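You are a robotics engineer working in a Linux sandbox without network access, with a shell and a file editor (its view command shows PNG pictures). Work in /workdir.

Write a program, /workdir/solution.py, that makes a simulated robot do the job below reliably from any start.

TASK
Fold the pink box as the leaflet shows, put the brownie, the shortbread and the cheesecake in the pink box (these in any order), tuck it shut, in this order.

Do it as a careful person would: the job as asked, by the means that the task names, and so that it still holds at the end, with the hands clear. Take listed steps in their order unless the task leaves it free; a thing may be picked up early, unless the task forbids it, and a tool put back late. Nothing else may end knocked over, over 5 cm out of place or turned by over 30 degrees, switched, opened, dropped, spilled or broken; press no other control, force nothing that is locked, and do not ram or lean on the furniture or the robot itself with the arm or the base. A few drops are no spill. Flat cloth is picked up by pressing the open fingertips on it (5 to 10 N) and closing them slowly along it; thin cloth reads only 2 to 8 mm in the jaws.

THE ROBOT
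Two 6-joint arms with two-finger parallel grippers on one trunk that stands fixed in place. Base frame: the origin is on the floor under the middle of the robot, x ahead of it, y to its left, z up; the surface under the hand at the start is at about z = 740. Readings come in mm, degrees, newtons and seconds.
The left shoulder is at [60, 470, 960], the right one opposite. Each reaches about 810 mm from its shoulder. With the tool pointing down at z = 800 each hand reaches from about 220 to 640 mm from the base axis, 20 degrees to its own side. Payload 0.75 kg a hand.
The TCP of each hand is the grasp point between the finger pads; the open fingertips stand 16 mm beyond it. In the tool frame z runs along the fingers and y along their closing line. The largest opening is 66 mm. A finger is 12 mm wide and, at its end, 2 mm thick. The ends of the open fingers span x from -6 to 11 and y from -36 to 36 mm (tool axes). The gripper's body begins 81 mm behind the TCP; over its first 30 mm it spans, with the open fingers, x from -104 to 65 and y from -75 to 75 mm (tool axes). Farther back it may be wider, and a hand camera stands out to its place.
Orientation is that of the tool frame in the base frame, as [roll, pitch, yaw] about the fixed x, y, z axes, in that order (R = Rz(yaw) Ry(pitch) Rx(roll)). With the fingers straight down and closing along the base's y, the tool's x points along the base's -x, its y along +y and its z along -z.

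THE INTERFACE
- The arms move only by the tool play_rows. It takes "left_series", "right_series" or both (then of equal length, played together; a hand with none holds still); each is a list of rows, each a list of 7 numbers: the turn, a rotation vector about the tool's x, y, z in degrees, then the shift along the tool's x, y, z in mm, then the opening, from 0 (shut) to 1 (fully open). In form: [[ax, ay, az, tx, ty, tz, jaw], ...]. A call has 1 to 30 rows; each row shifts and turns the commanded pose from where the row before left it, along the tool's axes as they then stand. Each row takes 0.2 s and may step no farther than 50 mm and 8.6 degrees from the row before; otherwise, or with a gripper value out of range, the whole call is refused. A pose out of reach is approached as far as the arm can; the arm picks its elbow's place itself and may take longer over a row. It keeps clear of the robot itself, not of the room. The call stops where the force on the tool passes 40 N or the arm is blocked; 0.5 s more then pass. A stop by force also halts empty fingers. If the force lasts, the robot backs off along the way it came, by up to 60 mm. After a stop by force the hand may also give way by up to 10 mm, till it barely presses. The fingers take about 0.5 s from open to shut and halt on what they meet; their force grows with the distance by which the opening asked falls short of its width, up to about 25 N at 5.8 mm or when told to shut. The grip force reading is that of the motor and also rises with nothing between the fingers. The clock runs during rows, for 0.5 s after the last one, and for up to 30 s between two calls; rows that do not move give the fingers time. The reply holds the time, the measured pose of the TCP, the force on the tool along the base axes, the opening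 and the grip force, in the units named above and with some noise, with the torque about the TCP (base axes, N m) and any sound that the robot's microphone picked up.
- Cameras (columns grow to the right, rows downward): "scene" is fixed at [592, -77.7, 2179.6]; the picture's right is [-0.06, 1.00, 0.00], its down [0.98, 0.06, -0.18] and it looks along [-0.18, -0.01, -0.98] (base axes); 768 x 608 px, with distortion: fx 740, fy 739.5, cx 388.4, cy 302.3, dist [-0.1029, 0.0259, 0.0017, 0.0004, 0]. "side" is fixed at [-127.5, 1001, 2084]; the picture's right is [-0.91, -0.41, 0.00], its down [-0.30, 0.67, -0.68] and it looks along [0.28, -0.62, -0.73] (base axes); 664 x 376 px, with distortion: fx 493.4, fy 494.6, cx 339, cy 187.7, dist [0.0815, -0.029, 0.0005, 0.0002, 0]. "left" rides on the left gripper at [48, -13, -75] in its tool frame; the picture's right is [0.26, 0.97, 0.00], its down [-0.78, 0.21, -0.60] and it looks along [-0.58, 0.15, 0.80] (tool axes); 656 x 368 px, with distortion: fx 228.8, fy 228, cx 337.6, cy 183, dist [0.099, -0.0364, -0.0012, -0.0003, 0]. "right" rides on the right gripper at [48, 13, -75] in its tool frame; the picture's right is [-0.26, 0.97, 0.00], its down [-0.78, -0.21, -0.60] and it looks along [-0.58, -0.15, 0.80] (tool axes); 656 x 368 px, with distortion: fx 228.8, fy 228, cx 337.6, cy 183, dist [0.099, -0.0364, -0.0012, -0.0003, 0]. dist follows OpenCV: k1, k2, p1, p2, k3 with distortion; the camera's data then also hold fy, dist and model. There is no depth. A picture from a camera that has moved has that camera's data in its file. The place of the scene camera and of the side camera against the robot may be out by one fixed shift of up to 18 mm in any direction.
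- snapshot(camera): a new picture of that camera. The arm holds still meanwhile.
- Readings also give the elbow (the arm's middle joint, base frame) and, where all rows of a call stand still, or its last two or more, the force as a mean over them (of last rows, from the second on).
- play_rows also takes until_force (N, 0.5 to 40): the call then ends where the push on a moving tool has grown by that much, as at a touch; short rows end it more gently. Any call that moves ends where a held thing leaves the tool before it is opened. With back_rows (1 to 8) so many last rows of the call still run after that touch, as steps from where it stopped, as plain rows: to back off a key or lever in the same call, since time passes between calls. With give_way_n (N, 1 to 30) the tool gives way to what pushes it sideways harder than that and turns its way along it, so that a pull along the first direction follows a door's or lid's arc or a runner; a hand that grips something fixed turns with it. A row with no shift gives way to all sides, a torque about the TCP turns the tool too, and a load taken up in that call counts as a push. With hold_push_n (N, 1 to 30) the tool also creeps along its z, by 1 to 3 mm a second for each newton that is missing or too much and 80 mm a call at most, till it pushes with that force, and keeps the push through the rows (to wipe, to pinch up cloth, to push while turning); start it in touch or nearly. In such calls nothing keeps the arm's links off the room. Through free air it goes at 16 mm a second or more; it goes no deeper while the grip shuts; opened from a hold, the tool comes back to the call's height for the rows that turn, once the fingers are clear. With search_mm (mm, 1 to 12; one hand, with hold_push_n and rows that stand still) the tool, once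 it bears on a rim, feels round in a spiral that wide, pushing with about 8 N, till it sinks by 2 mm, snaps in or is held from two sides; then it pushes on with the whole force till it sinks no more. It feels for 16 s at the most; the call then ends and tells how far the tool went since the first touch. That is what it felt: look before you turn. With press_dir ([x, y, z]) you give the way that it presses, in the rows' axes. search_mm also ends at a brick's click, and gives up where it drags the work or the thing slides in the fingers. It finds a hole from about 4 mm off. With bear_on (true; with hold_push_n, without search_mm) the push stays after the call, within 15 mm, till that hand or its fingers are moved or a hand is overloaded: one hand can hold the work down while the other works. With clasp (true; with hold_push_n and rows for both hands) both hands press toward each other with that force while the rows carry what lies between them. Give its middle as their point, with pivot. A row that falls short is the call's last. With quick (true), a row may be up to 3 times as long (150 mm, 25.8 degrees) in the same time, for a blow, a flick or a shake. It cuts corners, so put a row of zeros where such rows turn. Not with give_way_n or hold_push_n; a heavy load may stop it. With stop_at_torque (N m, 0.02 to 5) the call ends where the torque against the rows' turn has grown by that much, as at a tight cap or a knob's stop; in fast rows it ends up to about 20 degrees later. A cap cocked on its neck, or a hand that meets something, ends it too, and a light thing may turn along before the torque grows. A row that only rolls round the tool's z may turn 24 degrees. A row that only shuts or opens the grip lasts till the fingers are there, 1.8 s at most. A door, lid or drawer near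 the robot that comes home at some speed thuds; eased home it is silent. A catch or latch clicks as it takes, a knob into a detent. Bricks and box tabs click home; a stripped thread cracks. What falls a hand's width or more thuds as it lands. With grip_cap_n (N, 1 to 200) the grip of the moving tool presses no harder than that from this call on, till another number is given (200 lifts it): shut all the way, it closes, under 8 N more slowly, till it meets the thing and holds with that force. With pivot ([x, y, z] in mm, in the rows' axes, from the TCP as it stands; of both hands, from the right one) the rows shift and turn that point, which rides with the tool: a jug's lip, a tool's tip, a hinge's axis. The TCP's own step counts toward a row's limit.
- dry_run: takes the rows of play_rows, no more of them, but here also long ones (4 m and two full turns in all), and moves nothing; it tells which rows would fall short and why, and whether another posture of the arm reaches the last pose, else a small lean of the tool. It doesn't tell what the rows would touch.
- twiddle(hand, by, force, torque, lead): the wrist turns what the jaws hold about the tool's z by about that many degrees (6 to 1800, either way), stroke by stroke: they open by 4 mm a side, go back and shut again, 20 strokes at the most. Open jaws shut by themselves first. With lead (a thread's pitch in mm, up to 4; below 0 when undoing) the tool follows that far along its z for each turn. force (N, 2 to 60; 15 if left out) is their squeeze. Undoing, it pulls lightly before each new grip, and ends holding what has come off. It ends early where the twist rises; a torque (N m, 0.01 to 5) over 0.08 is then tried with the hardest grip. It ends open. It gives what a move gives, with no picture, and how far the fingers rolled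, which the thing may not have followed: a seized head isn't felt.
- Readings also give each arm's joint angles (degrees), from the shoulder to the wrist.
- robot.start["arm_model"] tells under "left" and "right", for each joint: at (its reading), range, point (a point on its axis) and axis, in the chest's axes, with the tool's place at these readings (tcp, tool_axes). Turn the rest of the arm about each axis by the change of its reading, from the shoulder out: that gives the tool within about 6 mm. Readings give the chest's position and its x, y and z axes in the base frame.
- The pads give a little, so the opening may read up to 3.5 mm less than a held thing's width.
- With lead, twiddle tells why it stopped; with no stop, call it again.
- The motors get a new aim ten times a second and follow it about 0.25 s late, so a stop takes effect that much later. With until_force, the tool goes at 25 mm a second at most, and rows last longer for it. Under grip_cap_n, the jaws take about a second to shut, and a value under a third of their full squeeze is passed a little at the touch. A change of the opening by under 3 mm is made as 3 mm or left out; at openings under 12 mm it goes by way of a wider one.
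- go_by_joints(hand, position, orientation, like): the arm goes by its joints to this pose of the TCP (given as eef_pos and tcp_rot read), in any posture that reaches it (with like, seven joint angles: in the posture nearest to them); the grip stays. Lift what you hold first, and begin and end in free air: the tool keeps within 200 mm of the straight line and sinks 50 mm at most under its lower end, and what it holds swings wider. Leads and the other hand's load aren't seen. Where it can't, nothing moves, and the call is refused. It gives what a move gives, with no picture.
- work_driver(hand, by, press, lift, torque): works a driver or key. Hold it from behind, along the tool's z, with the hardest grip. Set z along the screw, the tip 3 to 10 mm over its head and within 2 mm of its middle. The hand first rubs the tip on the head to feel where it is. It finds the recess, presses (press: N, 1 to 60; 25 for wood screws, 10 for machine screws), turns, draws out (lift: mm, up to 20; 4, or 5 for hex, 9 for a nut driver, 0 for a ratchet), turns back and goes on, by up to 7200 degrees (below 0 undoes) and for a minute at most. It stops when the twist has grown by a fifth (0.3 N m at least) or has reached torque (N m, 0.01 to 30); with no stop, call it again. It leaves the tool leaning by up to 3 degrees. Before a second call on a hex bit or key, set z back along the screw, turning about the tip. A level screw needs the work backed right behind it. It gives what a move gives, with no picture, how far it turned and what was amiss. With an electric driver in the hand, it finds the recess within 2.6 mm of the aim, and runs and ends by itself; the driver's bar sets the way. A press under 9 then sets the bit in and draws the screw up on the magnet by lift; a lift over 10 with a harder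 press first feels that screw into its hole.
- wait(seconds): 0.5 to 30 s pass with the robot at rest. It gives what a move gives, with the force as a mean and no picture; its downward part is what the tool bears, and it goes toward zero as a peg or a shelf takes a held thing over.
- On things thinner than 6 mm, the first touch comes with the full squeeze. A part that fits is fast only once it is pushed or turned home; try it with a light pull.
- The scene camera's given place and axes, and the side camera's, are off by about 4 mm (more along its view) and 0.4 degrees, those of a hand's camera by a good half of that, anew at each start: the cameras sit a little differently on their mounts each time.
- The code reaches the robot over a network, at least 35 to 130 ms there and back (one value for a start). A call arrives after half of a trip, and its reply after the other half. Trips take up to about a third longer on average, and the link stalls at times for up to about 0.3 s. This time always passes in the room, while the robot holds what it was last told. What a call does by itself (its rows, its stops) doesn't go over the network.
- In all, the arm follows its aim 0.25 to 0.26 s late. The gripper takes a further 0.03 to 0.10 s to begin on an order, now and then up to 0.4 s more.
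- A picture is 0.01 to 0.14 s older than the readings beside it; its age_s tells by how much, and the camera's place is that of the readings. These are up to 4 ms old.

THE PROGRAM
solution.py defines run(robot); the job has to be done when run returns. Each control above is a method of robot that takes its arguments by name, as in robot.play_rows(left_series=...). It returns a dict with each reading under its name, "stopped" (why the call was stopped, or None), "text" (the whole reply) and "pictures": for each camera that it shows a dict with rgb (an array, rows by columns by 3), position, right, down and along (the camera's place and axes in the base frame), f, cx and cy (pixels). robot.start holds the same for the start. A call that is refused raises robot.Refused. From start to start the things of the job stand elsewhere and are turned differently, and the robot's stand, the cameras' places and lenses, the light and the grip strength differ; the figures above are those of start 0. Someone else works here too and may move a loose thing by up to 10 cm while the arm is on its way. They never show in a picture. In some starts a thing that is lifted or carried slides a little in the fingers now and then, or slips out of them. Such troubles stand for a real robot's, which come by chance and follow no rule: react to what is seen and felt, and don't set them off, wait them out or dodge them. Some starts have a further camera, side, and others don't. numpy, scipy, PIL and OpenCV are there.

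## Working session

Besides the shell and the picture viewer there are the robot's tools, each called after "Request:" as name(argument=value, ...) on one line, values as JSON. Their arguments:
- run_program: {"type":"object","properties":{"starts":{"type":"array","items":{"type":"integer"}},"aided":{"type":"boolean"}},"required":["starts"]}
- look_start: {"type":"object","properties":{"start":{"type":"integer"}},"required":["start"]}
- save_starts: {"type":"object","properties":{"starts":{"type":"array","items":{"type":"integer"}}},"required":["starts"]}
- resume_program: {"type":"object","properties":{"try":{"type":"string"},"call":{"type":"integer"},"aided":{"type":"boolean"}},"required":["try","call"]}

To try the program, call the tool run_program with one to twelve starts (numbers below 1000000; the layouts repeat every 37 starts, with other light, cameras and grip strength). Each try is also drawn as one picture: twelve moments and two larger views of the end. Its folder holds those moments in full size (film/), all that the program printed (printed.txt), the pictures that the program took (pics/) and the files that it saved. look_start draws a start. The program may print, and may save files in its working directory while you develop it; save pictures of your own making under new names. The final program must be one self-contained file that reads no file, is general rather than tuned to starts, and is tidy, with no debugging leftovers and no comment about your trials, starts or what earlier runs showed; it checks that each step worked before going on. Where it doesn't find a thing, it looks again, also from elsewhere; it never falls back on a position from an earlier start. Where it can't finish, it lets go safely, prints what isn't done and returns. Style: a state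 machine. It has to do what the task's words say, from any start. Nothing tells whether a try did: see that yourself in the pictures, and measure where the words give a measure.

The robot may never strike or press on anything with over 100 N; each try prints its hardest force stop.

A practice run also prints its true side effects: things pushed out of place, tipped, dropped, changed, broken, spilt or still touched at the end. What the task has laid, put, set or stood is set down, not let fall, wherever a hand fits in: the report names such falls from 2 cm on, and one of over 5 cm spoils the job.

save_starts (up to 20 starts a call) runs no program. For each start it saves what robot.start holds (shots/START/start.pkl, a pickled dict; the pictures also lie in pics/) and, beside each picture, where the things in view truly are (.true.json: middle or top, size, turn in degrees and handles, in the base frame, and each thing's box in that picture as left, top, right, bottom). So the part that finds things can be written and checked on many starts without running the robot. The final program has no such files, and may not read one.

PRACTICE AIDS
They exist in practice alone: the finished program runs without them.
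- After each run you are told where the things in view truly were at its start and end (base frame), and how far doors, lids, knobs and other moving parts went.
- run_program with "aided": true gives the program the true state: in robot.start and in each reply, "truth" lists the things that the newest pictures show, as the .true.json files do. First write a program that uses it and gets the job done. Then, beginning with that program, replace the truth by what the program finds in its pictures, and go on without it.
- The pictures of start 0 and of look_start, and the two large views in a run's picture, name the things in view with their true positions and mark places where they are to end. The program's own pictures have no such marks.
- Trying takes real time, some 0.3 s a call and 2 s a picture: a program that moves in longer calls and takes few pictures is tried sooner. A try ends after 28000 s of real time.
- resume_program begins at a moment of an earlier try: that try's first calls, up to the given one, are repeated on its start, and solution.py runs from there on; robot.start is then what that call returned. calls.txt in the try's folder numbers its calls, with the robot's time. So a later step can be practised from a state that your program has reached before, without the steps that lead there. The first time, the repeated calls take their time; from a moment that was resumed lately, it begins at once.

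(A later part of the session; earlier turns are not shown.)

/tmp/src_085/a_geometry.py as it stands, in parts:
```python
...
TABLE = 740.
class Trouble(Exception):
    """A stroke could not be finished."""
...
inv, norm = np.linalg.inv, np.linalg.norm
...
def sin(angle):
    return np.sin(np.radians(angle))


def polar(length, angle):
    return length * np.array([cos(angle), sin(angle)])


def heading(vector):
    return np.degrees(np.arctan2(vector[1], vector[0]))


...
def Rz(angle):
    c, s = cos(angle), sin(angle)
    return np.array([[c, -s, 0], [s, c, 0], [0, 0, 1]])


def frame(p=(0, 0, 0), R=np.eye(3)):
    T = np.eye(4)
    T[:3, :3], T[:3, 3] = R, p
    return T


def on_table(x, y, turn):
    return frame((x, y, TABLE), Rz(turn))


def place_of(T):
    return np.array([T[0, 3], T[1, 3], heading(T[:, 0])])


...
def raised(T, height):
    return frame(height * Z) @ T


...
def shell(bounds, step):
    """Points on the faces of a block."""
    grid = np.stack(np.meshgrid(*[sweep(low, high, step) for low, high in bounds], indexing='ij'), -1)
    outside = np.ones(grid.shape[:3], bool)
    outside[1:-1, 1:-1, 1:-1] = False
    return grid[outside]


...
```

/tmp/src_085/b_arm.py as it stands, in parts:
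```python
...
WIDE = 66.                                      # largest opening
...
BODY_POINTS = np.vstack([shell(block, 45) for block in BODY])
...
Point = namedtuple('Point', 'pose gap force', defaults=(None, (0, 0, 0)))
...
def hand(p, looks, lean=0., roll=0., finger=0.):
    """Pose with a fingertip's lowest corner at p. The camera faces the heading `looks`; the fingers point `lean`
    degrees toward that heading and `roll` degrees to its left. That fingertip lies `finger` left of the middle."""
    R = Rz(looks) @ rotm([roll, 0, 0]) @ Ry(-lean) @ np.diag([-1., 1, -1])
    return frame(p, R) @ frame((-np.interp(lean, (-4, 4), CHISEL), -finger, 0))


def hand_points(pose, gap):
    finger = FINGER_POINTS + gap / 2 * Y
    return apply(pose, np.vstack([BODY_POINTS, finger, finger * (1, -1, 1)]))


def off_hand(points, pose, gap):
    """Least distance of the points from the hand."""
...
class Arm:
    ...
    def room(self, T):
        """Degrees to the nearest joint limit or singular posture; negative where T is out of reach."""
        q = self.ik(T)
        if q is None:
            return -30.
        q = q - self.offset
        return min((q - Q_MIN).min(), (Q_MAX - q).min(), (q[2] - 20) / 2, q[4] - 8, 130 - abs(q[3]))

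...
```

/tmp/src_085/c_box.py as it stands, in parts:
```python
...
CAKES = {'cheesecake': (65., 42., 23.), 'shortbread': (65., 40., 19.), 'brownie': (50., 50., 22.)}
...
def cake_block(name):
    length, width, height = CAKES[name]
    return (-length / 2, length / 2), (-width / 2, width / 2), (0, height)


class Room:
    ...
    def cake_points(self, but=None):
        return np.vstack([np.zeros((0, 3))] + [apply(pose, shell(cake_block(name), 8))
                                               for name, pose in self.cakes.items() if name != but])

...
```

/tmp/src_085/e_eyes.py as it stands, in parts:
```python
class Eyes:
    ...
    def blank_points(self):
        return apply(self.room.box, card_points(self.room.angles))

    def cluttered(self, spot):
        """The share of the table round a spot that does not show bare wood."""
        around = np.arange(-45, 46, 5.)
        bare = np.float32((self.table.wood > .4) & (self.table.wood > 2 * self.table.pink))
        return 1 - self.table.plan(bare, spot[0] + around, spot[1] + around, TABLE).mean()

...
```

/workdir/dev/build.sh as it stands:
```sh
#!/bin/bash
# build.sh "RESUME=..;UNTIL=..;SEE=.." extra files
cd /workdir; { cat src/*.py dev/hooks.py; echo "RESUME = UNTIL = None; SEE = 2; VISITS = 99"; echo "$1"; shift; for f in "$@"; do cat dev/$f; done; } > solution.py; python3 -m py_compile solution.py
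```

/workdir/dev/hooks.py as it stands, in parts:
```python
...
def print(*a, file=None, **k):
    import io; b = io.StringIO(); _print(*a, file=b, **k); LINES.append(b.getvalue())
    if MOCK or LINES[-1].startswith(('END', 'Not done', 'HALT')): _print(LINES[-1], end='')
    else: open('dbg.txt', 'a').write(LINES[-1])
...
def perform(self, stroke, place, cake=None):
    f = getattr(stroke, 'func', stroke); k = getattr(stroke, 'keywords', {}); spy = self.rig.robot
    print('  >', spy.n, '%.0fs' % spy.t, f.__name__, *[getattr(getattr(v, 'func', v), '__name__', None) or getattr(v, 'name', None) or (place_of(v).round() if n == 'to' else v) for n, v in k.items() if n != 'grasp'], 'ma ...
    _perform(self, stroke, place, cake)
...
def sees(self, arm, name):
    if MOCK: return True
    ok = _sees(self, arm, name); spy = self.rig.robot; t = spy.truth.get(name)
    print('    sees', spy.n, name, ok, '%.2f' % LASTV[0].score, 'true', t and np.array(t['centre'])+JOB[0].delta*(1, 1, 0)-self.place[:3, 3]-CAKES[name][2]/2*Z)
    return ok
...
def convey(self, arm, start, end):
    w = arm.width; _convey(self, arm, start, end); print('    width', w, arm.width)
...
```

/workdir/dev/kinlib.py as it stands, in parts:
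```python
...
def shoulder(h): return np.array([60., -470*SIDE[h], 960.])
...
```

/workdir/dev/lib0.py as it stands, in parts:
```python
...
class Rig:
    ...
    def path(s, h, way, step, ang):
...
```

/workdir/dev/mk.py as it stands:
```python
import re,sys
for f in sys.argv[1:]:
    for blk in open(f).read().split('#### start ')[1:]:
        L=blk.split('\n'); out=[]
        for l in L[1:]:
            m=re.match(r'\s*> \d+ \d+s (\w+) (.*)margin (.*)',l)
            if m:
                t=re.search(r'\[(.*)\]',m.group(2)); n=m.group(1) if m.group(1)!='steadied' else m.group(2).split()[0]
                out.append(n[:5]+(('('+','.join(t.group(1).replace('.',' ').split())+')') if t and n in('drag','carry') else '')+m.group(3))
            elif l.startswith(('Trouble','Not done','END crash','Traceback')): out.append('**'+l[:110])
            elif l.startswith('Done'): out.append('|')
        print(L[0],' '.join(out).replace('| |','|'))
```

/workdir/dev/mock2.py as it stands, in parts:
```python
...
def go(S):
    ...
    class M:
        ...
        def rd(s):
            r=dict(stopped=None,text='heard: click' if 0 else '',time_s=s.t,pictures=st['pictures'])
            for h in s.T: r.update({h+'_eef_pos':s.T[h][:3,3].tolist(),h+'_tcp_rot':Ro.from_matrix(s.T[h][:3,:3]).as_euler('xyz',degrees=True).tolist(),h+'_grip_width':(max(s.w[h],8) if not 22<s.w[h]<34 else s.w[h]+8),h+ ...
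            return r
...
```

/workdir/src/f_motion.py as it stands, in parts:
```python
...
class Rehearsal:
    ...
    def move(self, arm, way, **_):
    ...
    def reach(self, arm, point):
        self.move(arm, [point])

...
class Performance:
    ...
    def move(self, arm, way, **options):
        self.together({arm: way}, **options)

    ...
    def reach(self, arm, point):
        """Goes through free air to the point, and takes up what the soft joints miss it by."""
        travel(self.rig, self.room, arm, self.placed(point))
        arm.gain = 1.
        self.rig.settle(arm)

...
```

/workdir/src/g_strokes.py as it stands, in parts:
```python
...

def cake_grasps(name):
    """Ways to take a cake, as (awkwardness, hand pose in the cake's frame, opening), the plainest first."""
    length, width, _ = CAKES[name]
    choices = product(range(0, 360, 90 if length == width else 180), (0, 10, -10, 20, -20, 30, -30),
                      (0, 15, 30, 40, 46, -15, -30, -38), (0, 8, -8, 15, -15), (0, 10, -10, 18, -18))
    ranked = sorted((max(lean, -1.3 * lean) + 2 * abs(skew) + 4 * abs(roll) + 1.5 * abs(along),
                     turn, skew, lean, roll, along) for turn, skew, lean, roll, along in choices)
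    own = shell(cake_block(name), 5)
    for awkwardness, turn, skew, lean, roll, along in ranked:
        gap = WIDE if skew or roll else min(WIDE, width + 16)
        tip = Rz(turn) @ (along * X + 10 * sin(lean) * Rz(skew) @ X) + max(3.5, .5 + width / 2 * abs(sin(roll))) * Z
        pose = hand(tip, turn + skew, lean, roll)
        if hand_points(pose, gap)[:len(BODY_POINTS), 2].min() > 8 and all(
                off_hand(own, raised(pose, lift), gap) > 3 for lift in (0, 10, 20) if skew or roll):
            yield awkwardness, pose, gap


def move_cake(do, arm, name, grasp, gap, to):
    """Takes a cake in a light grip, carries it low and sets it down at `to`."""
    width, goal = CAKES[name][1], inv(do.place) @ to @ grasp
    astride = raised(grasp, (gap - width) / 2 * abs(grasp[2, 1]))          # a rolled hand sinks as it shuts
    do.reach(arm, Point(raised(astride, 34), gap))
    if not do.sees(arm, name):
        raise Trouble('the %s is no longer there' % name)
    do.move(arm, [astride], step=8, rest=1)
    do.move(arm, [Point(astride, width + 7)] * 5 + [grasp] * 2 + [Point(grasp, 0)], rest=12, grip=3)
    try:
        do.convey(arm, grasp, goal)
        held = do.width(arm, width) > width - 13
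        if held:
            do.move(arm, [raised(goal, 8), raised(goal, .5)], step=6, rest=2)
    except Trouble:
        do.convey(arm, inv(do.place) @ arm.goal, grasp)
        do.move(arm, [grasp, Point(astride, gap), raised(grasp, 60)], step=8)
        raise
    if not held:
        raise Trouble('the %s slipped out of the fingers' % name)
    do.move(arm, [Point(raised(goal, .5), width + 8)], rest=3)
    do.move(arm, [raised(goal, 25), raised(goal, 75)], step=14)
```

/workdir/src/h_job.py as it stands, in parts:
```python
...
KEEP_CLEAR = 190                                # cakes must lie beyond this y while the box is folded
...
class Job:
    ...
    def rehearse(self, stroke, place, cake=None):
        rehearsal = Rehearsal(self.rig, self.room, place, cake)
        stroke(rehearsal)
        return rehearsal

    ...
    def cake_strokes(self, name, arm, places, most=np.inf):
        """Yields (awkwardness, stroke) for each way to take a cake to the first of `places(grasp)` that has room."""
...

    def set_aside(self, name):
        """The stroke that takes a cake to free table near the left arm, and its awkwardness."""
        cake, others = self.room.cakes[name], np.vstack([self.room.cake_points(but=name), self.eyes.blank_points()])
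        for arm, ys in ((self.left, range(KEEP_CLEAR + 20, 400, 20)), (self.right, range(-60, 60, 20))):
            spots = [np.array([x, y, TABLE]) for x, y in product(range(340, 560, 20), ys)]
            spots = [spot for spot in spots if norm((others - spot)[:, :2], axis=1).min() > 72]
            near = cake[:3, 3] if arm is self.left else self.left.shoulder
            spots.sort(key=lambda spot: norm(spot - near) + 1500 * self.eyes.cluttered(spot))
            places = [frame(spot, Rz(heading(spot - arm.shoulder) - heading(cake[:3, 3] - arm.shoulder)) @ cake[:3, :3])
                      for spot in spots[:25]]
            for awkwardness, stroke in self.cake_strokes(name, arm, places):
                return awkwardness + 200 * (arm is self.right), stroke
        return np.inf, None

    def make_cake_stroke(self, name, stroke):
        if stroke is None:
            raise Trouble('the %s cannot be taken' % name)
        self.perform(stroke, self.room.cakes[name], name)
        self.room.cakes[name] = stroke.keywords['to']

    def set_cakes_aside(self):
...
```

```bash
cd /workdir && python3 - <<'E'
import sys; sys.path.insert(0,'dev'); from ed import *
cut(G,'def cake_grasps(name)',None,'''def cake_grasps(name):
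    """Ways to take a cake, as (awkwardness, hand pose in the cake's frame, opening), the plainest first."""
    length, width, _ = CAKES[name]
    choices = product(range(0, 360, 90 if length == width else 180), (0, 8, -8),
                      (0, 15, 30, 40, 46, -15, -30, -38), (0, 10, -10))
    for awkwardness, turn, skew, lean, along in sorted(
            (max(lean, -1.3 * lean) + 2 * abs(skew) + 1.5 * abs(along), turn, skew, lean, along)
            for turn, skew, lean, along in choices):
        tip = Rz(turn) @ (along * X + 10 * sin(lean) * Rz(skew) @ X) + 3.5 * Z
        yield awkwardness, hand(tip, turn + skew, lean), WIDE if skew else min(WIDE, width + 16)


def hover(do, arm, name, point):
    do.reach(arm, point)
    if not do.sees(arm, name):
        raise Trouble('the %s is no longer there' % name)


def move_cake(do, arm, name, grasp, gap, to):
    """Takes a cake in a light grip, carries it low and sets it down at `to`."""
    width, goal = CAKES[name][1], inv(do.place) @ to @ grasp
    hover(do, arm, name, Point(raised(grasp, 34), gap))
    do.move(arm, [grasp], step=8, rest=1)
    do.move(arm, [Point(grasp, width + 7)] * 7 + [Point(grasp, 0)], rest=12, grip=3)
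    try:
        do.convey(arm, grasp, goal)
        held = do.width(arm, width) > width - 13
        if held:
            do.move(arm, [raised(goal, 8), raised(goal, .5)], step=6, rest=2)
    except Trouble:
        do.convey(arm, inv(do.place) @ arm.goal, grasp)
        do.move(arm, [grasp, Point(grasp, gap), raised(grasp, 60)], step=8)
        raise
    if not held:
        raise Trouble('the %s slipped out of the fingers' % name)
    do.move(arm, [Point(raised(goal, .5), width + 8)], rest=3)
    do.move(arm, [raised(goal, 25), raised(goal, 75)], step=14)


def cake_hooks(name, outward):
    """Hand poses (cake's frame) with the fingertips just behind a cake, as seen along the heading `outward`."""
    own, z = shell(cake_block(name), 4), CAKES[name][2] - 10
    for aside, swerve, lean in product((0, 12, -12, 24, -24), (0, 15, -15), (25, 35, 45)):
        poses = [hand(Rz(outward + swerve) @ (ahead, aside, z), outward + swerve, lean) for ahead in range(84, 0, -3)]
        yield next((pose for pose, nearer in zip(poses, poses[1:]) if off_hand(own, nearer, 16) < 3.5), poses[-1])


def draw_cake(do, arm, name, hook, to):
    """Draws a cake that lies too far off for a sure grip over the table, toward `to`."""
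    shift = (inv(do.place) @ to)[:3, 3]
    hover(do, arm, name, Point(raised(frame(.5 * shift) @ hook, 30), WIDE))
    do.reach(arm, Point(raised(hook, 22), 16))
    do.move(arm, [hook, frame(1.2 * shift) @ hook, raised(frame(shift) @ hook, 25)], step=5)
''')
cut(H,'''    def set_aside(self, name):''','''    def make_cake_stroke''','''    def set_aside(self, name):
        """The stroke that takes a cake to free table near the left arm, or at least nearer, and its awkwardness."""
        cake, others = self.room.cakes[name], np.vstack([self.room.cake_points(but=name), self.eyes.blank_points()])
        for rank, (arm, ys) in enumerate(((self.left, range(KEEP_CLEAR + 20, 400, 20)), (self.right, range(-60, 60, 20)))):
            outward = heading(cake[:3, 3] - arm.shoulder)
            spots = [np.array([x, y, TABLE]) for x, y in product(range(340, 560, 20), ys)]
            spots = [spot for spot in spots if norm((others - spot)[:, :2], axis=1).min() > 72]
            near = cake[:3, 3] if arm is self.left else self.left.shoulder
            spots.sort(key=lambda spot: norm(spot - near) + 1500 * self.eyes.cluttered(spot))
            places = [frame(spot, Rz(heading(spot - arm.shoulder) - outward) @ cake[:3, :3]) for spot in spots[:25]]
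            for awkwardness, stroke in self.cake_strokes(name, arm, places):
                return awkwardness + 200 * rank, stroke
            nearer = frame(Rz(outward) @ (-60, 0, 0)) @ cake
            for hook in cake_hooks(name, outward - place_of(cake)[2]):
                stroke = partial(draw_cake, arm=arm, name=name, hook=hook, to=nearer)
                if norm(cake[:3, 3] - arm.shoulder) > 600 and self.rehearse(stroke, cake, name).margin > 4:
                    return 100 + 200 * rank, stroke
        return np.inf, None

''')
sub(K,"if n != 'grasp']","if n not in ('grasp', 'hook')]")
E
dev/build.sh "SEE=0;UNTIL='lay the blank straight'"; (python3 -u dev/mock2.py $(seq 0 2 36) > /tmp/m0.txt 2>&1 &) ; timeout 560 python3 -u dev/mock2.py $(seq 1 2 36) > /tmp/m1.txt 2>&1; while pgrep -f "python3 -u dev/mock[2]" >/dev/null; do sleep 2; done;  python3 dev/mk.py /tmp/m0.txt /tmp/m1.txt | cut -c1-200
```

```text
0 | move_40 **Trouble (set the cakes aside): the cheesecake slipped out of the fingers move_40 **Trouble (set the cakes aside): the cheesecake slipped out of the fingers move_40 **Trouble (set the cak
2 | move_48 **Trouble (set the cakes aside): the cheesecake slipped out of the fingers move_48 **Trouble (set the cakes aside): the cheesecake slipped out of the fingers move_48 **Trouble (set the cak
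4 | move_50 **Trouble (set the cakes aside): the cheesecake slipped out of the fingers move_50 **Trouble (set the cakes aside): the cheesecake slipped out of the fingers move_50 **Trouble (set the cak
6 | move_33 **Trouble (set the cakes aside): the brownie slipped out of the fingers move_33 **Trouble (set the cakes aside): the brownie slipped out of the fingers move_33 **Trouble (set the cakes asi
8 | move_19 **Trouble (set the cakes aside): the cheesecake slipped out of the fingers move_19 **Trouble (set the cakes aside): the cheesecake slipped out of the fingers move_19 **Trouble (set the cak
10 | move_65 **Trouble (set the cakes aside): the shortbread slipped out of the fingers move_65 **Trouble (set the cakes aside): the shortbread slipped out of the fingers move_65 **Trouble (set the ca
12 | move_15 **Trouble (set the cakes aside): the cheesecake slipped out of the fingers move_15 **Trouble (set the cakes aside): the cheesecake slipped out of the fingers move_15 **Trouble (set the ca
14 | move_12 **Trouble (set the cakes aside): the shortbread slipped out of the fingers move_12 **Trouble (set the cakes aside): the shortbread slipped out of the fingers move_12 **Trouble (set the ca
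16 | move_42 **Trouble (set the cakes aside): the brownie slipped out of the fingers move_42 **Trouble (set the cakes aside): the brownie slipped out of the fingers move_42 **Trouble (set the cakes as
18 | |
20 | move_21 **Trouble (set the cakes aside): the shortbread slipped out of the fingers move_21 **Trouble (set the cakes aside): the shortbread slipped out of the fingers move_21 **Trouble (set the ca
22 | move_16 **Trouble (set the cakes aside): the shortbread slipped out of the fingers move_16 **Trouble (set the cakes aside): the shortbread slipped out of the fingers move_16 **Trouble (set the ca
24 | move_49 **Trouble (set the cakes aside): the cheesecake slipped out of the fingers move_49 **Trouble (set the cakes aside): the cheesecake slipped out of the fingers move_49 **Trouble (set the ca
26 | move_17 **Trouble (set the cakes aside): the cheesecake slipped out of the fingers move_17 **Trouble (set the cakes aside): the cheesecake slipped out of the fingers move_17 **Trouble (set the ca
28 | draw_7 move_26 **Trouble (set the cakes aside): the shortbread slipped out of the fingers move_26 **Trouble (set the cakes aside): the shortbread slipped out of the fingers move_26 **Trouble (set
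30 | move_36 **Trouble (set the cakes aside): the shortbread slipped out of the fingers move_36 **Trouble (set the cakes aside): the shortbread slipped out of the fingers move_36 **Trouble (set the ca
32 | move_58 **Trouble (set the cakes aside): the cheesecake slipped out of the fingers move_58 **Trouble (set the cakes aside): the cheesecake slipped out of the fingers move_58 **Trouble (set the ca
34 | move_6 **Trouble (set the cakes aside): the cheesecake slipped out of the fingers move_6 **Trouble (set the cakes aside): the cheesecake slipped out of the fingers move_6 **Trouble (set the cakes
1 | move_63 **Trouble (set the cakes aside): the brownie slipped out of the fingers move_63 **Trouble (set the cakes aside): the brownie slipped out of the fingers move_63 **Trouble (set the cakes asi
3 | move_7 **Trouble (set the cakes aside): the shortbread slipped out of the fingers move_7 **Trouble (set the cakes aside): the shortbread slipped out of the fingers move_7 **Trouble (set the cakes 
5 | draw_30 |
7 | move_22 **Trouble (set the cakes aside): the cheesecake slipped out of the fingers move_22 **Trouble (set the cakes aside): the cheesecake slipped out of the fingers move_22 **Trouble (set the cak
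9 | move_47 **Trouble (set the cakes aside): the brownie slipped out of the fingers move_47 **Trouble (set the cakes aside): the brownie slipped out of the fingers move_47 **Trouble (set the cakes asi
11 | move_90 **Trouble (set the cakes aside): the shortbread slipped out of the fingers move_90 **Trouble (set the cakes aside): the shortbread slipped out of the fingers move_90 **Trouble (set the ca
13 | move_43 **Trouble (set the cakes aside): the cheesecake slipped out of the fingers move_43 **Trouble (set the cakes aside): the cheesecake slipped out of the fingers move_43 **Trouble (set the ca
15 | move_34 **Trouble (set the cakes aside): the shortbread slipped out of the fingers move_34 **Trouble (set the cakes aside): the shortbread slipped out of the fingers move_34 **Trouble (set the ca
17 | move_43 **Trouble (set the cakes aside): the brownie slipped out of the fingers move_43 **Trouble (set the cakes aside): the brownie slipped out of the fingers move_43 **Trouble (set the cakes as
19 | move_42 **Trouble (set the cakes aside): the brownie slipped out of the fingers move_42 **Trouble (set the cakes aside): the brownie slipped out of the fingers move_42 **Trouble (set the cakes as
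21 | move_15 **Trouble (set the cakes aside): the cheesecake slipped out of the fingers move_15 **Trouble (set the cakes aside): the cheesecake slipped out of the fingers move_15 **Trouble (set the ca
23 | |
25 | move_35 **Trouble (set the cakes aside): the cheesecake slipped out of the fingers move_35 **Trouble (set the cakes aside): the cheesecake slipped out of the fingers move_35 **Trouble (set the ca
27 | move_33 **Trouble (set the cakes aside): the brownie slipped out of the fingers move_33 **Trouble (set the cakes aside): the brownie slipped out of the fingers move_33 **Trouble (set the cakes as
29 | move_6 **Trouble (set the cakes aside): the shortbread slipped out of the fingers move_6 **Trouble (set the cakes aside): the shortbread slipped out of the fingers move_6 **Trouble (set the cakes
31 | move_37 **Trouble (set the cakes aside): the brownie slipped out of the fingers move_37 **Trouble (set the cakes aside): the brownie slipped out of the fingers move_37 **Trouble (set the cakes as
33 | move_27 **Trouble (set the cakes aside): the cheesecake slipped out of the fingers move_27 **Trouble (set the cakes aside): the cheesecake slipped out of the fingers move_27 **Trouble (set the ca
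35 | move_43 **Trouble (set the cakes aside): the shortbread slipped out of the fingers move_43 **Trouble (set the cakes aside): the shortbread slipped out of the fingers move_43 **Trouble (set the ca
```

```bash
cd /workdir && python3 - <<'E'
import sys; sys.path.insert(0,'dev'); from ed import *
M='/workdir/dev/mock2.py'
sub(M,"(max(s.w[h],8) if not 22<s.w[h]<34 else s.w[h]+8)","max(s.w[h],40 if getattr(s,'cap',0)==3 else 8)")
sub(M,"            n=0\n","            n=0; s.cap=k.get('grip_cap_n',getattr(s,'cap',0))\n")
E
cat > dev/mall.sh <<'E'
#!/bin/bash
cd /workdir; python3 -u dev/mock2.py ${1:-$(seq 0 2 36)} > /tmp/m0.txt 2>&1 & python3 -u dev/mock2.py ${2:-$(seq 1 2 36)} > /tmp/m1.txt 2>&1; wait
E
chmod +x dev/mall.sh; timeout 570 dev/mall.sh; python3 dev/mk.py /tmp/m0.txt /tmp/m1.txt | cut -c1-160
```

```text
0 | move_40 move_55 |
2 | move_48 move_9 |
4 | move_50 move_32 move_7 |
6 | move_33 draw_4 draw_24 move_38 |
8 | move_19 move_36 move_18 |
10 | move_65 move_65 move_10 |
12 | move_15 move_12 move_15 |
14 | move_12 move_83 move_22 |
16 | move_42 draw_8 draw_37 move_48 |
18 | |
20 | move_21 move_47 move_12 |
22 | move_16 move_12 move_5 |
24 | move_49 move_39 move_22 |
26 | move_17 move_49 |
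28 | draw_7 move_26 |
30 | move_36 |
32 | move_58 move_37 move_10 |
34 | move_6 move_26 |
36 | move_19 move_45 | **Trouble (set the cakes aside): the cheesecake slipped out of the fingers move_19 **Trouble (set the cakes aside): the cheesecake slippe
1 | move_63 move_27 |
3 | move_7 move_48 draw_19 move_17 move_47 |
5 | draw_30 |
7 | move_22 |
9 | move_47 draw_36 |
11 | move_90 move_5 |
13 | move_43 draw_8 move_6 |
15 | move_34 move_15 **Trouble (set the cakes aside): the cheesecake cannot be taken **Trouble (set the cakes aside): the cheesecake cannot be taken **Trouble (
17 | move_43 draw_22 move_16 |
19 | move_42 |
21 | move_15 move_55 move_29 |
23 | |
25 | move_35 move_43 move_16 |
27 | move_33 move_24 |
29 | move_6 draw_33 move_45 |
31 | move_37 |
33 | move_27 move_4 |
35 | move_43 move_7 |
```

```bash
cd /workdir && cat > /tmp/t3.py <<'E'
import sys; sys.path.insert(0,'/workdir/dev'); from stn import *
L=job.left; name='cheesecake'; job.room.box=on_table(300,-300,90)
def hooks(name,outward,asides,swerves,leans,gap,dz):
    own, z = shell(cake_block(name), 4), CAKES[name][2] - dz
    for aside, swerve, lean in product(asides,swerves,leans):
        poses = [hand(Rz(outward + swerve) @ (ahead, aside, z), outward + swerve, lean) for ahead in range(84, -20, -3)]
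        p=next((pose for pose, nearer in zip(poses, poses[1:]) if off_hand(own, nearer, gap) < 3.5), None)
        if p is not None: yield p
for name in ('cheesecake','brownie'):
 for opt in (((0,12,-12,24,-24),(0,15,-15),(45,),16,10),((0,12,-12,24,-24,32,-32),(0,15,-15),(45,48),0,10),((0,12,-12,24,-24,32,-32),(0,15,-15),(45,50),0,7),((0,12,-12,24,-24,32,-32),(0,),(45,50),0,7)):
  out=[]
  for rel in range(0,91,15):
    H=list(hooks(name,-rel,*opt)); best=0
    for d in range(660,780,5):
        c=on_table(*(L.shoulder[:2]+polar(d,-31)),-31+rel)
        if any(3*L.room(c@h)>4 and hand_points(c@h,0)[:len(BODY_POINTS),2].min()>TABLE+4 for h in H): best=d
    out.append(best)
  print(name,opt,out)
 out=[]
 Gs=list(cake_grasps(name))
 for rel in range(0,91,15):
    best=0
    for d in range(560,780,10):
        c=on_table(*(L.shoulder[:2]+polar(d,-31)),-31+rel)
        if any(3*L.room(c@h)>4 for _,h,_ in Gs): best=d
    out.append(best)
 print('grasp',out)
E
python3 /tmp/t3.py
```

```text
cheesecake ((0, 12, -12, 24, -24), (0, 15, -15), (45,), 16, 10) [670, 675, 680, 680, 685, 685, 680]
cheesecake ((0, 12, -12, 24, -24, 32, -32), (0, 15, -15), (45, 48), 0, 10) [690, 695, 695, 695, 690, 690, 685]
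cheesecake ((0, 12, -12, 24, -24, 32, -32), (0, 15, -15), (45, 50), 0, 7) [710, 710, 705, 705, 700, 695, 690]
cheesecake ((0, 12, -12, 24, -24, 32, -32), (0,), (45, 50), 0, 7) [680, 705, 705, 700, 700, 695, 690]
grasp [720, 720, 710, 690, 650, 620, 600]
brownie ((0, 12, -12, 24, -24), (0, 15, -15), (45,), 16, 10) [680, 680, 680, 680, 680, 680, 680]
brownie ((0, 12, -12, 24, -24, 32, -32), (0, 15, -15), (45, 48), 0, 10) [680, 690, 690, 690, 690, 690, 680]
brownie ((0, 12, -12, 24, -24, 32, -32), (0, 15, -15), (45, 50), 0, 7) [690, 700, 700, 700, 700, 700, 690]
brownie ((0, 12, -12, 24, -24, 32, -32), (0,), (45, 50), 0, 7) [685, 690, 695, 695, 695, 690, 685]
grasp [720, 720, 710, 690, 710, 720, 720]
```

```bash
cd /workdir; ls; wc -l src/*; cat src/h_job.py
```

```text
__pycache__
dev
pics
runs
shots
solution.py
src
start0
  121 src/a_geometry.py
  250 src/b_arm.py
  106 src/c_box.py
  160 src/d_sight.py
  229 src/d_tfit.py
  192 src/e_eyes.py
  177 src/f_motion.py
  483 src/g_strokes.py
  301 src/h_job.py
 2019 total


# ------------------------------------------------------------------------------------------------ the job
# Where the arms work best on each part: the middle of the base (x, y), and where and how the hand meets the crease.
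Fold = namedtuple('Fold', 'station along side goal top')
FOLDS = {'far side': Fold((325, -200), -55, 1, 79, 140), 'near side': Fold((460, -200), -55, -1, 79, 140),
         'inner': Fold((362, -290), 0, -1, 60, 140), 'far wing': Fold((345, -20), -245, 1, 87, 138),
         'flap': Fold((365, -25), 0, 1, 53, 110), 'near wing': Fold((460, -30), -240, -1, 87, 138)}
TURN_STATION, EAR_STATION, LOCK_STATION = (395, -85), (380, -225), (385, -90)
LID_STATION, FILL_STATION = (400, -15), (370, 20)
SIDES = 'far side', 'near side'
KEEP_CLEAR = 190                                # cakes must lie beyond this y while the box is folded
SHELF = {'cheesecake': (33, -39), 'shortbread': (33, 39), 'brownie': (-30, 8)}         # their places in the box
ENOUGH, AMPLE = 5, 16                           # margins of a rehearsal


class Job:
    """The state machine. A state's method returns True when its step is seen to be done; otherwise it has made one
    stroke toward that and is entered again."""

    def __init__(self, robot):
        self.rig, self.room = Rig(robot), Room()
        self.left, self.right = self.rig.arms
        self.eyes = Eyes(self.rig, self.room)
        self.visits, self.strokes, self.locked = Counter(), Counter(), False
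        ears = ['far back ear', 'near back ear', 'near front ear', 'far front ear']
        self.states = {
            'survey the table': self.eyes.survey,
            'calibrate the arms': self.eyes.calibrate,
            'set the cakes aside': self.set_cakes_aside,
            'lay the blank straight': self.lay_straight,
            **{'raise the ' + name: partial(self.raise_panel, name) for name in SIDES},
            **{'turn in the ' + name: partial(self.turn_in, name) for name in ears},
            'raise the inner wall': partial(self.raise_panel, 'inner'),
            'lock the front wall': self.lock,
            **{'raise the ' + name: partial(self.raise_panel, name) for name in ('far wing', 'flap', 'near wing')},
            **{'square the ' + name: partial(self.square, name) for name in ears[1::-1]},
            'raise the back wall': self.raise_back,
            **{'put in the ' + name: partial(self.put_in, name) for name in CAKES},
            'tuck the box shut': self.shut}
        self.state = next(iter(self.states))

    def run(self):
        names = list(self.states)
        while self.state and self.visits[self.state] < 24:
            self.visits[self.state] += 1
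            try:
                if self.states[self.state]():
                    print('Done:', self.state)
                    self.state = dict(zip(names, names[1:])).get(self.state)
            except (Trouble, self.rig.robot.Refused) as trouble:
                print('Trouble (%s): %s' % (self.state, trouble))
                self.recover()
        self.recover(park=True)
        if self.state:
            print('Not done:', ', '.join(names[names.index(self.state):]))

    def recover(self, park=False):
        """Each hand lets go and draws back into free air."""
        for arm in self.rig.arms:
            try:
                if clearance(self.room, obstacles(self.rig, self.room, arm), arm.pose, arm.width) < 30:
                    gap, back = min(WIDE, arm.width + 22) if arm.width > .8 else 0, arm.pose @ frame(-45 * Z)
                    self.rig.move({arm: [Point(arm.pose, gap)]}, step=8, rest=3, grip=FIRM)
                    self.rig.move({arm: [back, raised(back, 25)]}, step=10, rest=2)
                    arm.resume()
                if park:
                    self.eyes.park(arm)
            except (Trouble, self.rig.robot.Refused) as trouble:
                print('Trouble in drawing back: %s' % trouble)

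    def look(self, arm, name, along=0.):
        self.eyes.look(arm, name, along)
        if self.locked and self.room.angles['front'] < 75:
            self.state = 'lock the front wall'
            raise Trouble('the front wall has come open')

    # -------------------------------------------------------------------------------------------- choosing strokes
    def rehearse(self, stroke, place, cake=None):
        rehearsal = Rehearsal(self.rig, self.room, place, cake)
        stroke(rehearsal)
        return rehearsal

    def choose(self, strokes, place):
        """The first of these strokes that has ample room with the box at `place`, or else the one with most."""
        best = (-np.inf, None)
        for stroke in strokes:
            best = max(best, (self.rehearse(stroke, place).margin, stroke), key=lambda choice: choice[0])
            if best[0] >= AMPLE:
                break
        return best

    def off_leaflet(self, place):
        return self.room.off_leaflet(apply(place, card_points(self.room.angles)))

    def perform(self, stroke, place, cake=None):
        first = self.rehearse(stroke, place, cake).arms[0]
        self.eyes.park(self.rig.other(first))
        stroke(Performance(self.rig, self.room, place))

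    def walls(self):
        return [name for name in SIDES if self.room.angles[name] > 60]

    def stationed(self, strokes, station):
        """The stroke to make if the box stands well for it; otherwise the box is moved and None is returned.
        The box can be turned only by a wall."""
        margin, stroke = self.choose(strokes, self.room.box)
        margin = min(margin, self.off_leaflet(self.room.box) + 4)
        turn = 90 if self.walls() else place_of(self.room.box)[2]
        astray = place_of(self.room.box) - (*station, turn)
        if margin >= ENOUGH and norm(astray[:2]) < (45 if margin >= AMPLE else 35) and abs(wrap(astray[2])) < 9:
            return stroke
        best = (-np.inf, None)
        for shift in sorted(product(range(-72, 73, 12), repeat=2), key=norm):
            place = on_table(*np.add(station, shift), turn)
            if AMPLE - norm(shift) / 8 > best[0]:
                room = min(AMPLE, self.choose(strokes, place)[0], self.off_leaflet(place))
                best = max(best, (room - norm(shift) / 8, place), key=lambda choice: choice[0])
        astray = place_of(inv(best[1]) @ self.room.box)
        if abs(astray[2]) < 8 and norm(astray[:2]) < (25 if margin >= ENOUGH else 7) and margin > -3:
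            return stroke
        self.move_box(best[1])
        return None

    def move_box(self, to):
        flat = self.room.angles['back'] < 15
        ways = [partial(carry, arm=arm, name=name, along=along, side=FOLDS[name].side * arm.side, lean=lean, to=to)
                for arm in self.rig.arms[::-1 if flat else 1] for name in self.walls()[::-1]
                for lean in (0, 12, 25) for along in ((-40, -65, 0) if flat else (30,))]
        if flat and (not ways or norm((to - self.room.box)[:3, 3]) > 30):
            shifted = frame(to[:3, 3], self.room.box[:3, :3])
            ways += [partial(drag, spot=spot, looks=looks, lean=lean, to=shifted)
                     for lean, looks in ((0, -90), (20, -30), (35, -45)) for spot in ((-50, -15), (-50, 25))]
        margin, stroke = self.choose(ways, self.room.box)
        if margin < -3:
            raise Trouble('the box cannot be moved')
        self.perform(stroke, self.room.box)

    def work(self, strokes, station, expect):
        """Makes one of the strokes, or first moves the box. `expect` holds the angles that it should leave."""
        stroke = self.stationed(strokes, station)
        if stroke:
            self.strokes[self.state] += 1
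            try:
                self.perform(stroke, self.room.box)
            finally:
                self.room.expected = expect

    def reached(self, angle, goal, usual):
        """A crease that stays short of its goal after the usual number of strokes is let off a little."""
        return angle >= goal - 2 * max(0, self.strokes[self.state] + 1 - usual)

    # -------------------------------------------------------------------------------------------- folding
    def lay_straight(self):
        self.look(self.right, 'base')
        if self.reached(-abs(wrap(place_of(self.room.box)[2] - 90)), -6, 2):
            return True
        self.work([partial(swivel, lean=lean) for lean in (32, 20)], TURN_STATION, {})

    def raise_panel(self, name):
        fold = FOLDS[name]
        self.look(self.right, name, fold.along)
        angle = self.room.angles[name] + (self.room.angles['rim'] if name == 'inner' else 0)
        if angle > 45 and self.reached(angle, fold.goal, 7 if 'wing' in name else 4):
            return True
        where = dict(name=name, along=fold.along, side=fold.side)
        if angle < (17 if self.strokes[self.state] < 3 else 11):
            strokes, expect = [partial(prise, **where)], {name: 22}
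        elif 'wing' in name and angle > 55:
            strokes, expect = [partial(flatten, **where)], {name: 90}
        else:
            strokes = [partial(scoop, slant=slant, top=fold.top, **where) for slant in (32, 43, 55)]
            expect = {'inner': 60, 'rim': 4} if name == 'inner' else {name: sprung(fold.top) - 2}
        self.work([partial(stroke, lean=lean) for stroke in strokes for lean in (0, 8, 16)], fold.station, expect)

    @staticmethod
    def ear_strokes(name, top):
        return [partial(turn_ear, name=name, flip=flip, slant=slant, top=top)
                for slant in (0, 8, -8, 16, -16) for flip in (1, -1)]

    def turn_in(self, name):
        self.look(self.right, name)
        if self.reached(self.room.angles[name], 72, 2):
            return True
        self.work(self.ear_strokes(name, 143), EAR_STATION, {name: 80})

    def square(self, name):
        """The back wall closes over the back ears only if they stand square."""
        self.look(self.right, name)
        if self.reached(self.room.angles[name], 86.5, 2):
            return True
        self.work([partial(steadied, stroke=stroke, across=-42 if 'near' in name else 42)
                   for stroke in self.ear_strokes(name, 154)], LID_STATION, {name: 90})

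    def lock(self):
        self.locked = False
        self.look(self.left if self.room.box[1, 3] > LOCK_STATION[1] - 50 else self.right, 'front')
        strokes = self.strokes[self.state]
        if self.room.angles['front'] < 75:
            self.rig.clicks = 0
            self.work([lock_front], LOCK_STATION, {**ROLLED, 'near side': 88, 'far side': 88})
        elif self.rig.clicks < 2 and strokes < 7:
            self.work([partial(press_rim, along=(0, 45, -45)[strokes % 3])], LOCK_STATION, {})
        else:
            self.locked = True
        return self.locked

    def raise_back(self):
        self.look(self.right, 'lid')
        back, lid = self.room.angles['back'], self.room.angles['lid']
        if back + lid > 24:
            return True
        if lid_point(back, lid)[1] < 11:
            stroke, expect = lift_lid, {'back': 8, 'lid': -2}
        else:
            stroke, expect = raise_back, {'back': 35, 'lid': -1}
        self.work([partial(steadied, stroke=stroke, across=0)], LID_STATION, expect)

    # -------------------------------------------------------------------------------------------- the cakes
    def cake_strokes(self, name, arm, places, most=np.inf):
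        """Yields (awkwardness, stroke) for each way to take a cake to the first of `places(grasp)` that has room."""
        cake = self.room.cakes[name]
        for awkwardness, grasp, gap in cake_grasps(name):
            if awkwardness > most:
                return
            stroke = partial(move_cake, arm=arm, name=name, grasp=grasp, gap=gap)
            if arm.room(cake @ grasp) > 1 and self.rehearse(partial(stroke, to=cake), cake, name).margin > 4:
                for to in places:
                    if self.rehearse(partial(stroke, to=to), cake, name).margin > 4:
                        yield awkwardness, partial(stroke, to=to)
                        break

    def handy(self, name):
        return any(self.cake_strokes(name, self.left, [self.room.cakes[name]], most=15))

    def set_aside(self, name):
        """The stroke that takes a cake to free table near the left arm, or at least nearer, and its awkwardness."""
        cake, others = self.room.cakes[name], np.vstack([self.room.cake_points(but=name), self.eyes.blank_points()])
        for rank, (arm, ys) in enumerate(((self.left, range(KEEP_CLEAR + 20, 400, 20)), (self.right, range(-60, 60, 20)))):
            outward = heading(cake[:3, 3] - arm.shoulder)
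            spots = [np.array([x, y, TABLE]) for x, y in product(range(340, 560, 20), ys)]
            spots = [spot for spot in spots if norm((others - spot)[:, :2], axis=1).min() > 72]
            near = cake[:3, 3] if arm is self.left else self.left.shoulder
            spots.sort(key=lambda spot: norm(spot - near) + 1500 * self.eyes.cluttered(spot))
            places = [frame(spot, Rz(heading(spot - arm.shoulder) - outward) @ cake[:3, :3]) for spot in spots[:25]]
            for awkwardness, stroke in self.cake_strokes(name, arm, places):
                return awkwardness + 200 * rank, stroke
            nearer = frame(Rz(outward) @ (-60, 0, 0)) @ cake
            for hook in cake_hooks(name, outward - place_of(cake)[2]):
                stroke = partial(draw_cake, arm=arm, name=name, hook=hook, to=nearer)
                if norm(cake[:3, 3] - arm.shoulder) > 600 and self.rehearse(stroke, cake, name).margin > 4:
                    return 100 + 200 * rank, stroke
        return np.inf, None

    def make_cake_stroke(self, name, stroke):
        if stroke is None:
            raise Trouble('the %s cannot be taken' % name)
        self.perform(stroke, self.room.cakes[name], name)
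        self.room.cakes[name] = stroke.keywords['to']

    def set_cakes_aside(self):
        todo = [name for name, cake in self.room.cakes.items() if cake[1, 3] < KEEP_CLEAR or not self.handy(name)]
        if not todo:
            return True
        name = min(todo, key=lambda name: self.set_aside(name)[0])
        self.eyes.look_at_cake(name)
        self.make_cake_stroke(name, self.set_aside(name)[1])
        self.eyes.look_at_cake(name, close=False)

    def inside(self, name):
        return abs(apply(inv(self.room.box) @ self.room.cakes[name], shell(cake_block(name), 100))[:, :2]).max() < 82

    def put_in(self, name):
        self.look(self.left, 'base')
        if not self.stationed([partial(brace_front)], FILL_STATION):
            return False
        self.eyes.look_at_cake(name, close=not self.inside(name))
        if self.inside(name):
            return True
        places = [self.room.box @ frame((*SHELF[name], CARD), Rz(turn))
                  for turn in (range(0, 360, 90) if name == 'brownie' else (90, 270))]
        stroke = next(self.cake_strokes(name, self.left, places, most=30), None) or self.set_aside(name)
        self.make_cake_stroke(name, stroke[1])

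    # -------------------------------------------------------------------------------------------- closing
    def shut(self):
        self.look(self.left, 'flap')
        angles = self.room.angles
        down = angles['back'] + angles['lid']
        if down > 177 or (down > 172 and self.strokes[self.state] > 3):
            return True
        if down > 166:
            self.work([press_lid], FILL_STATION, {'back': 89, 'lid': 91, 'flap': 87})
        elif down > 80:
            self.work([tuck], np.add(FILL_STATION, (0, 25)), {'back': 87, 'lid': 86, 'flap': 90})
        else:
            self.work([bend_lid], FILL_STATION, {'back': 53, 'lid': 47})


def run(robot):
    Job(robot).run()
```

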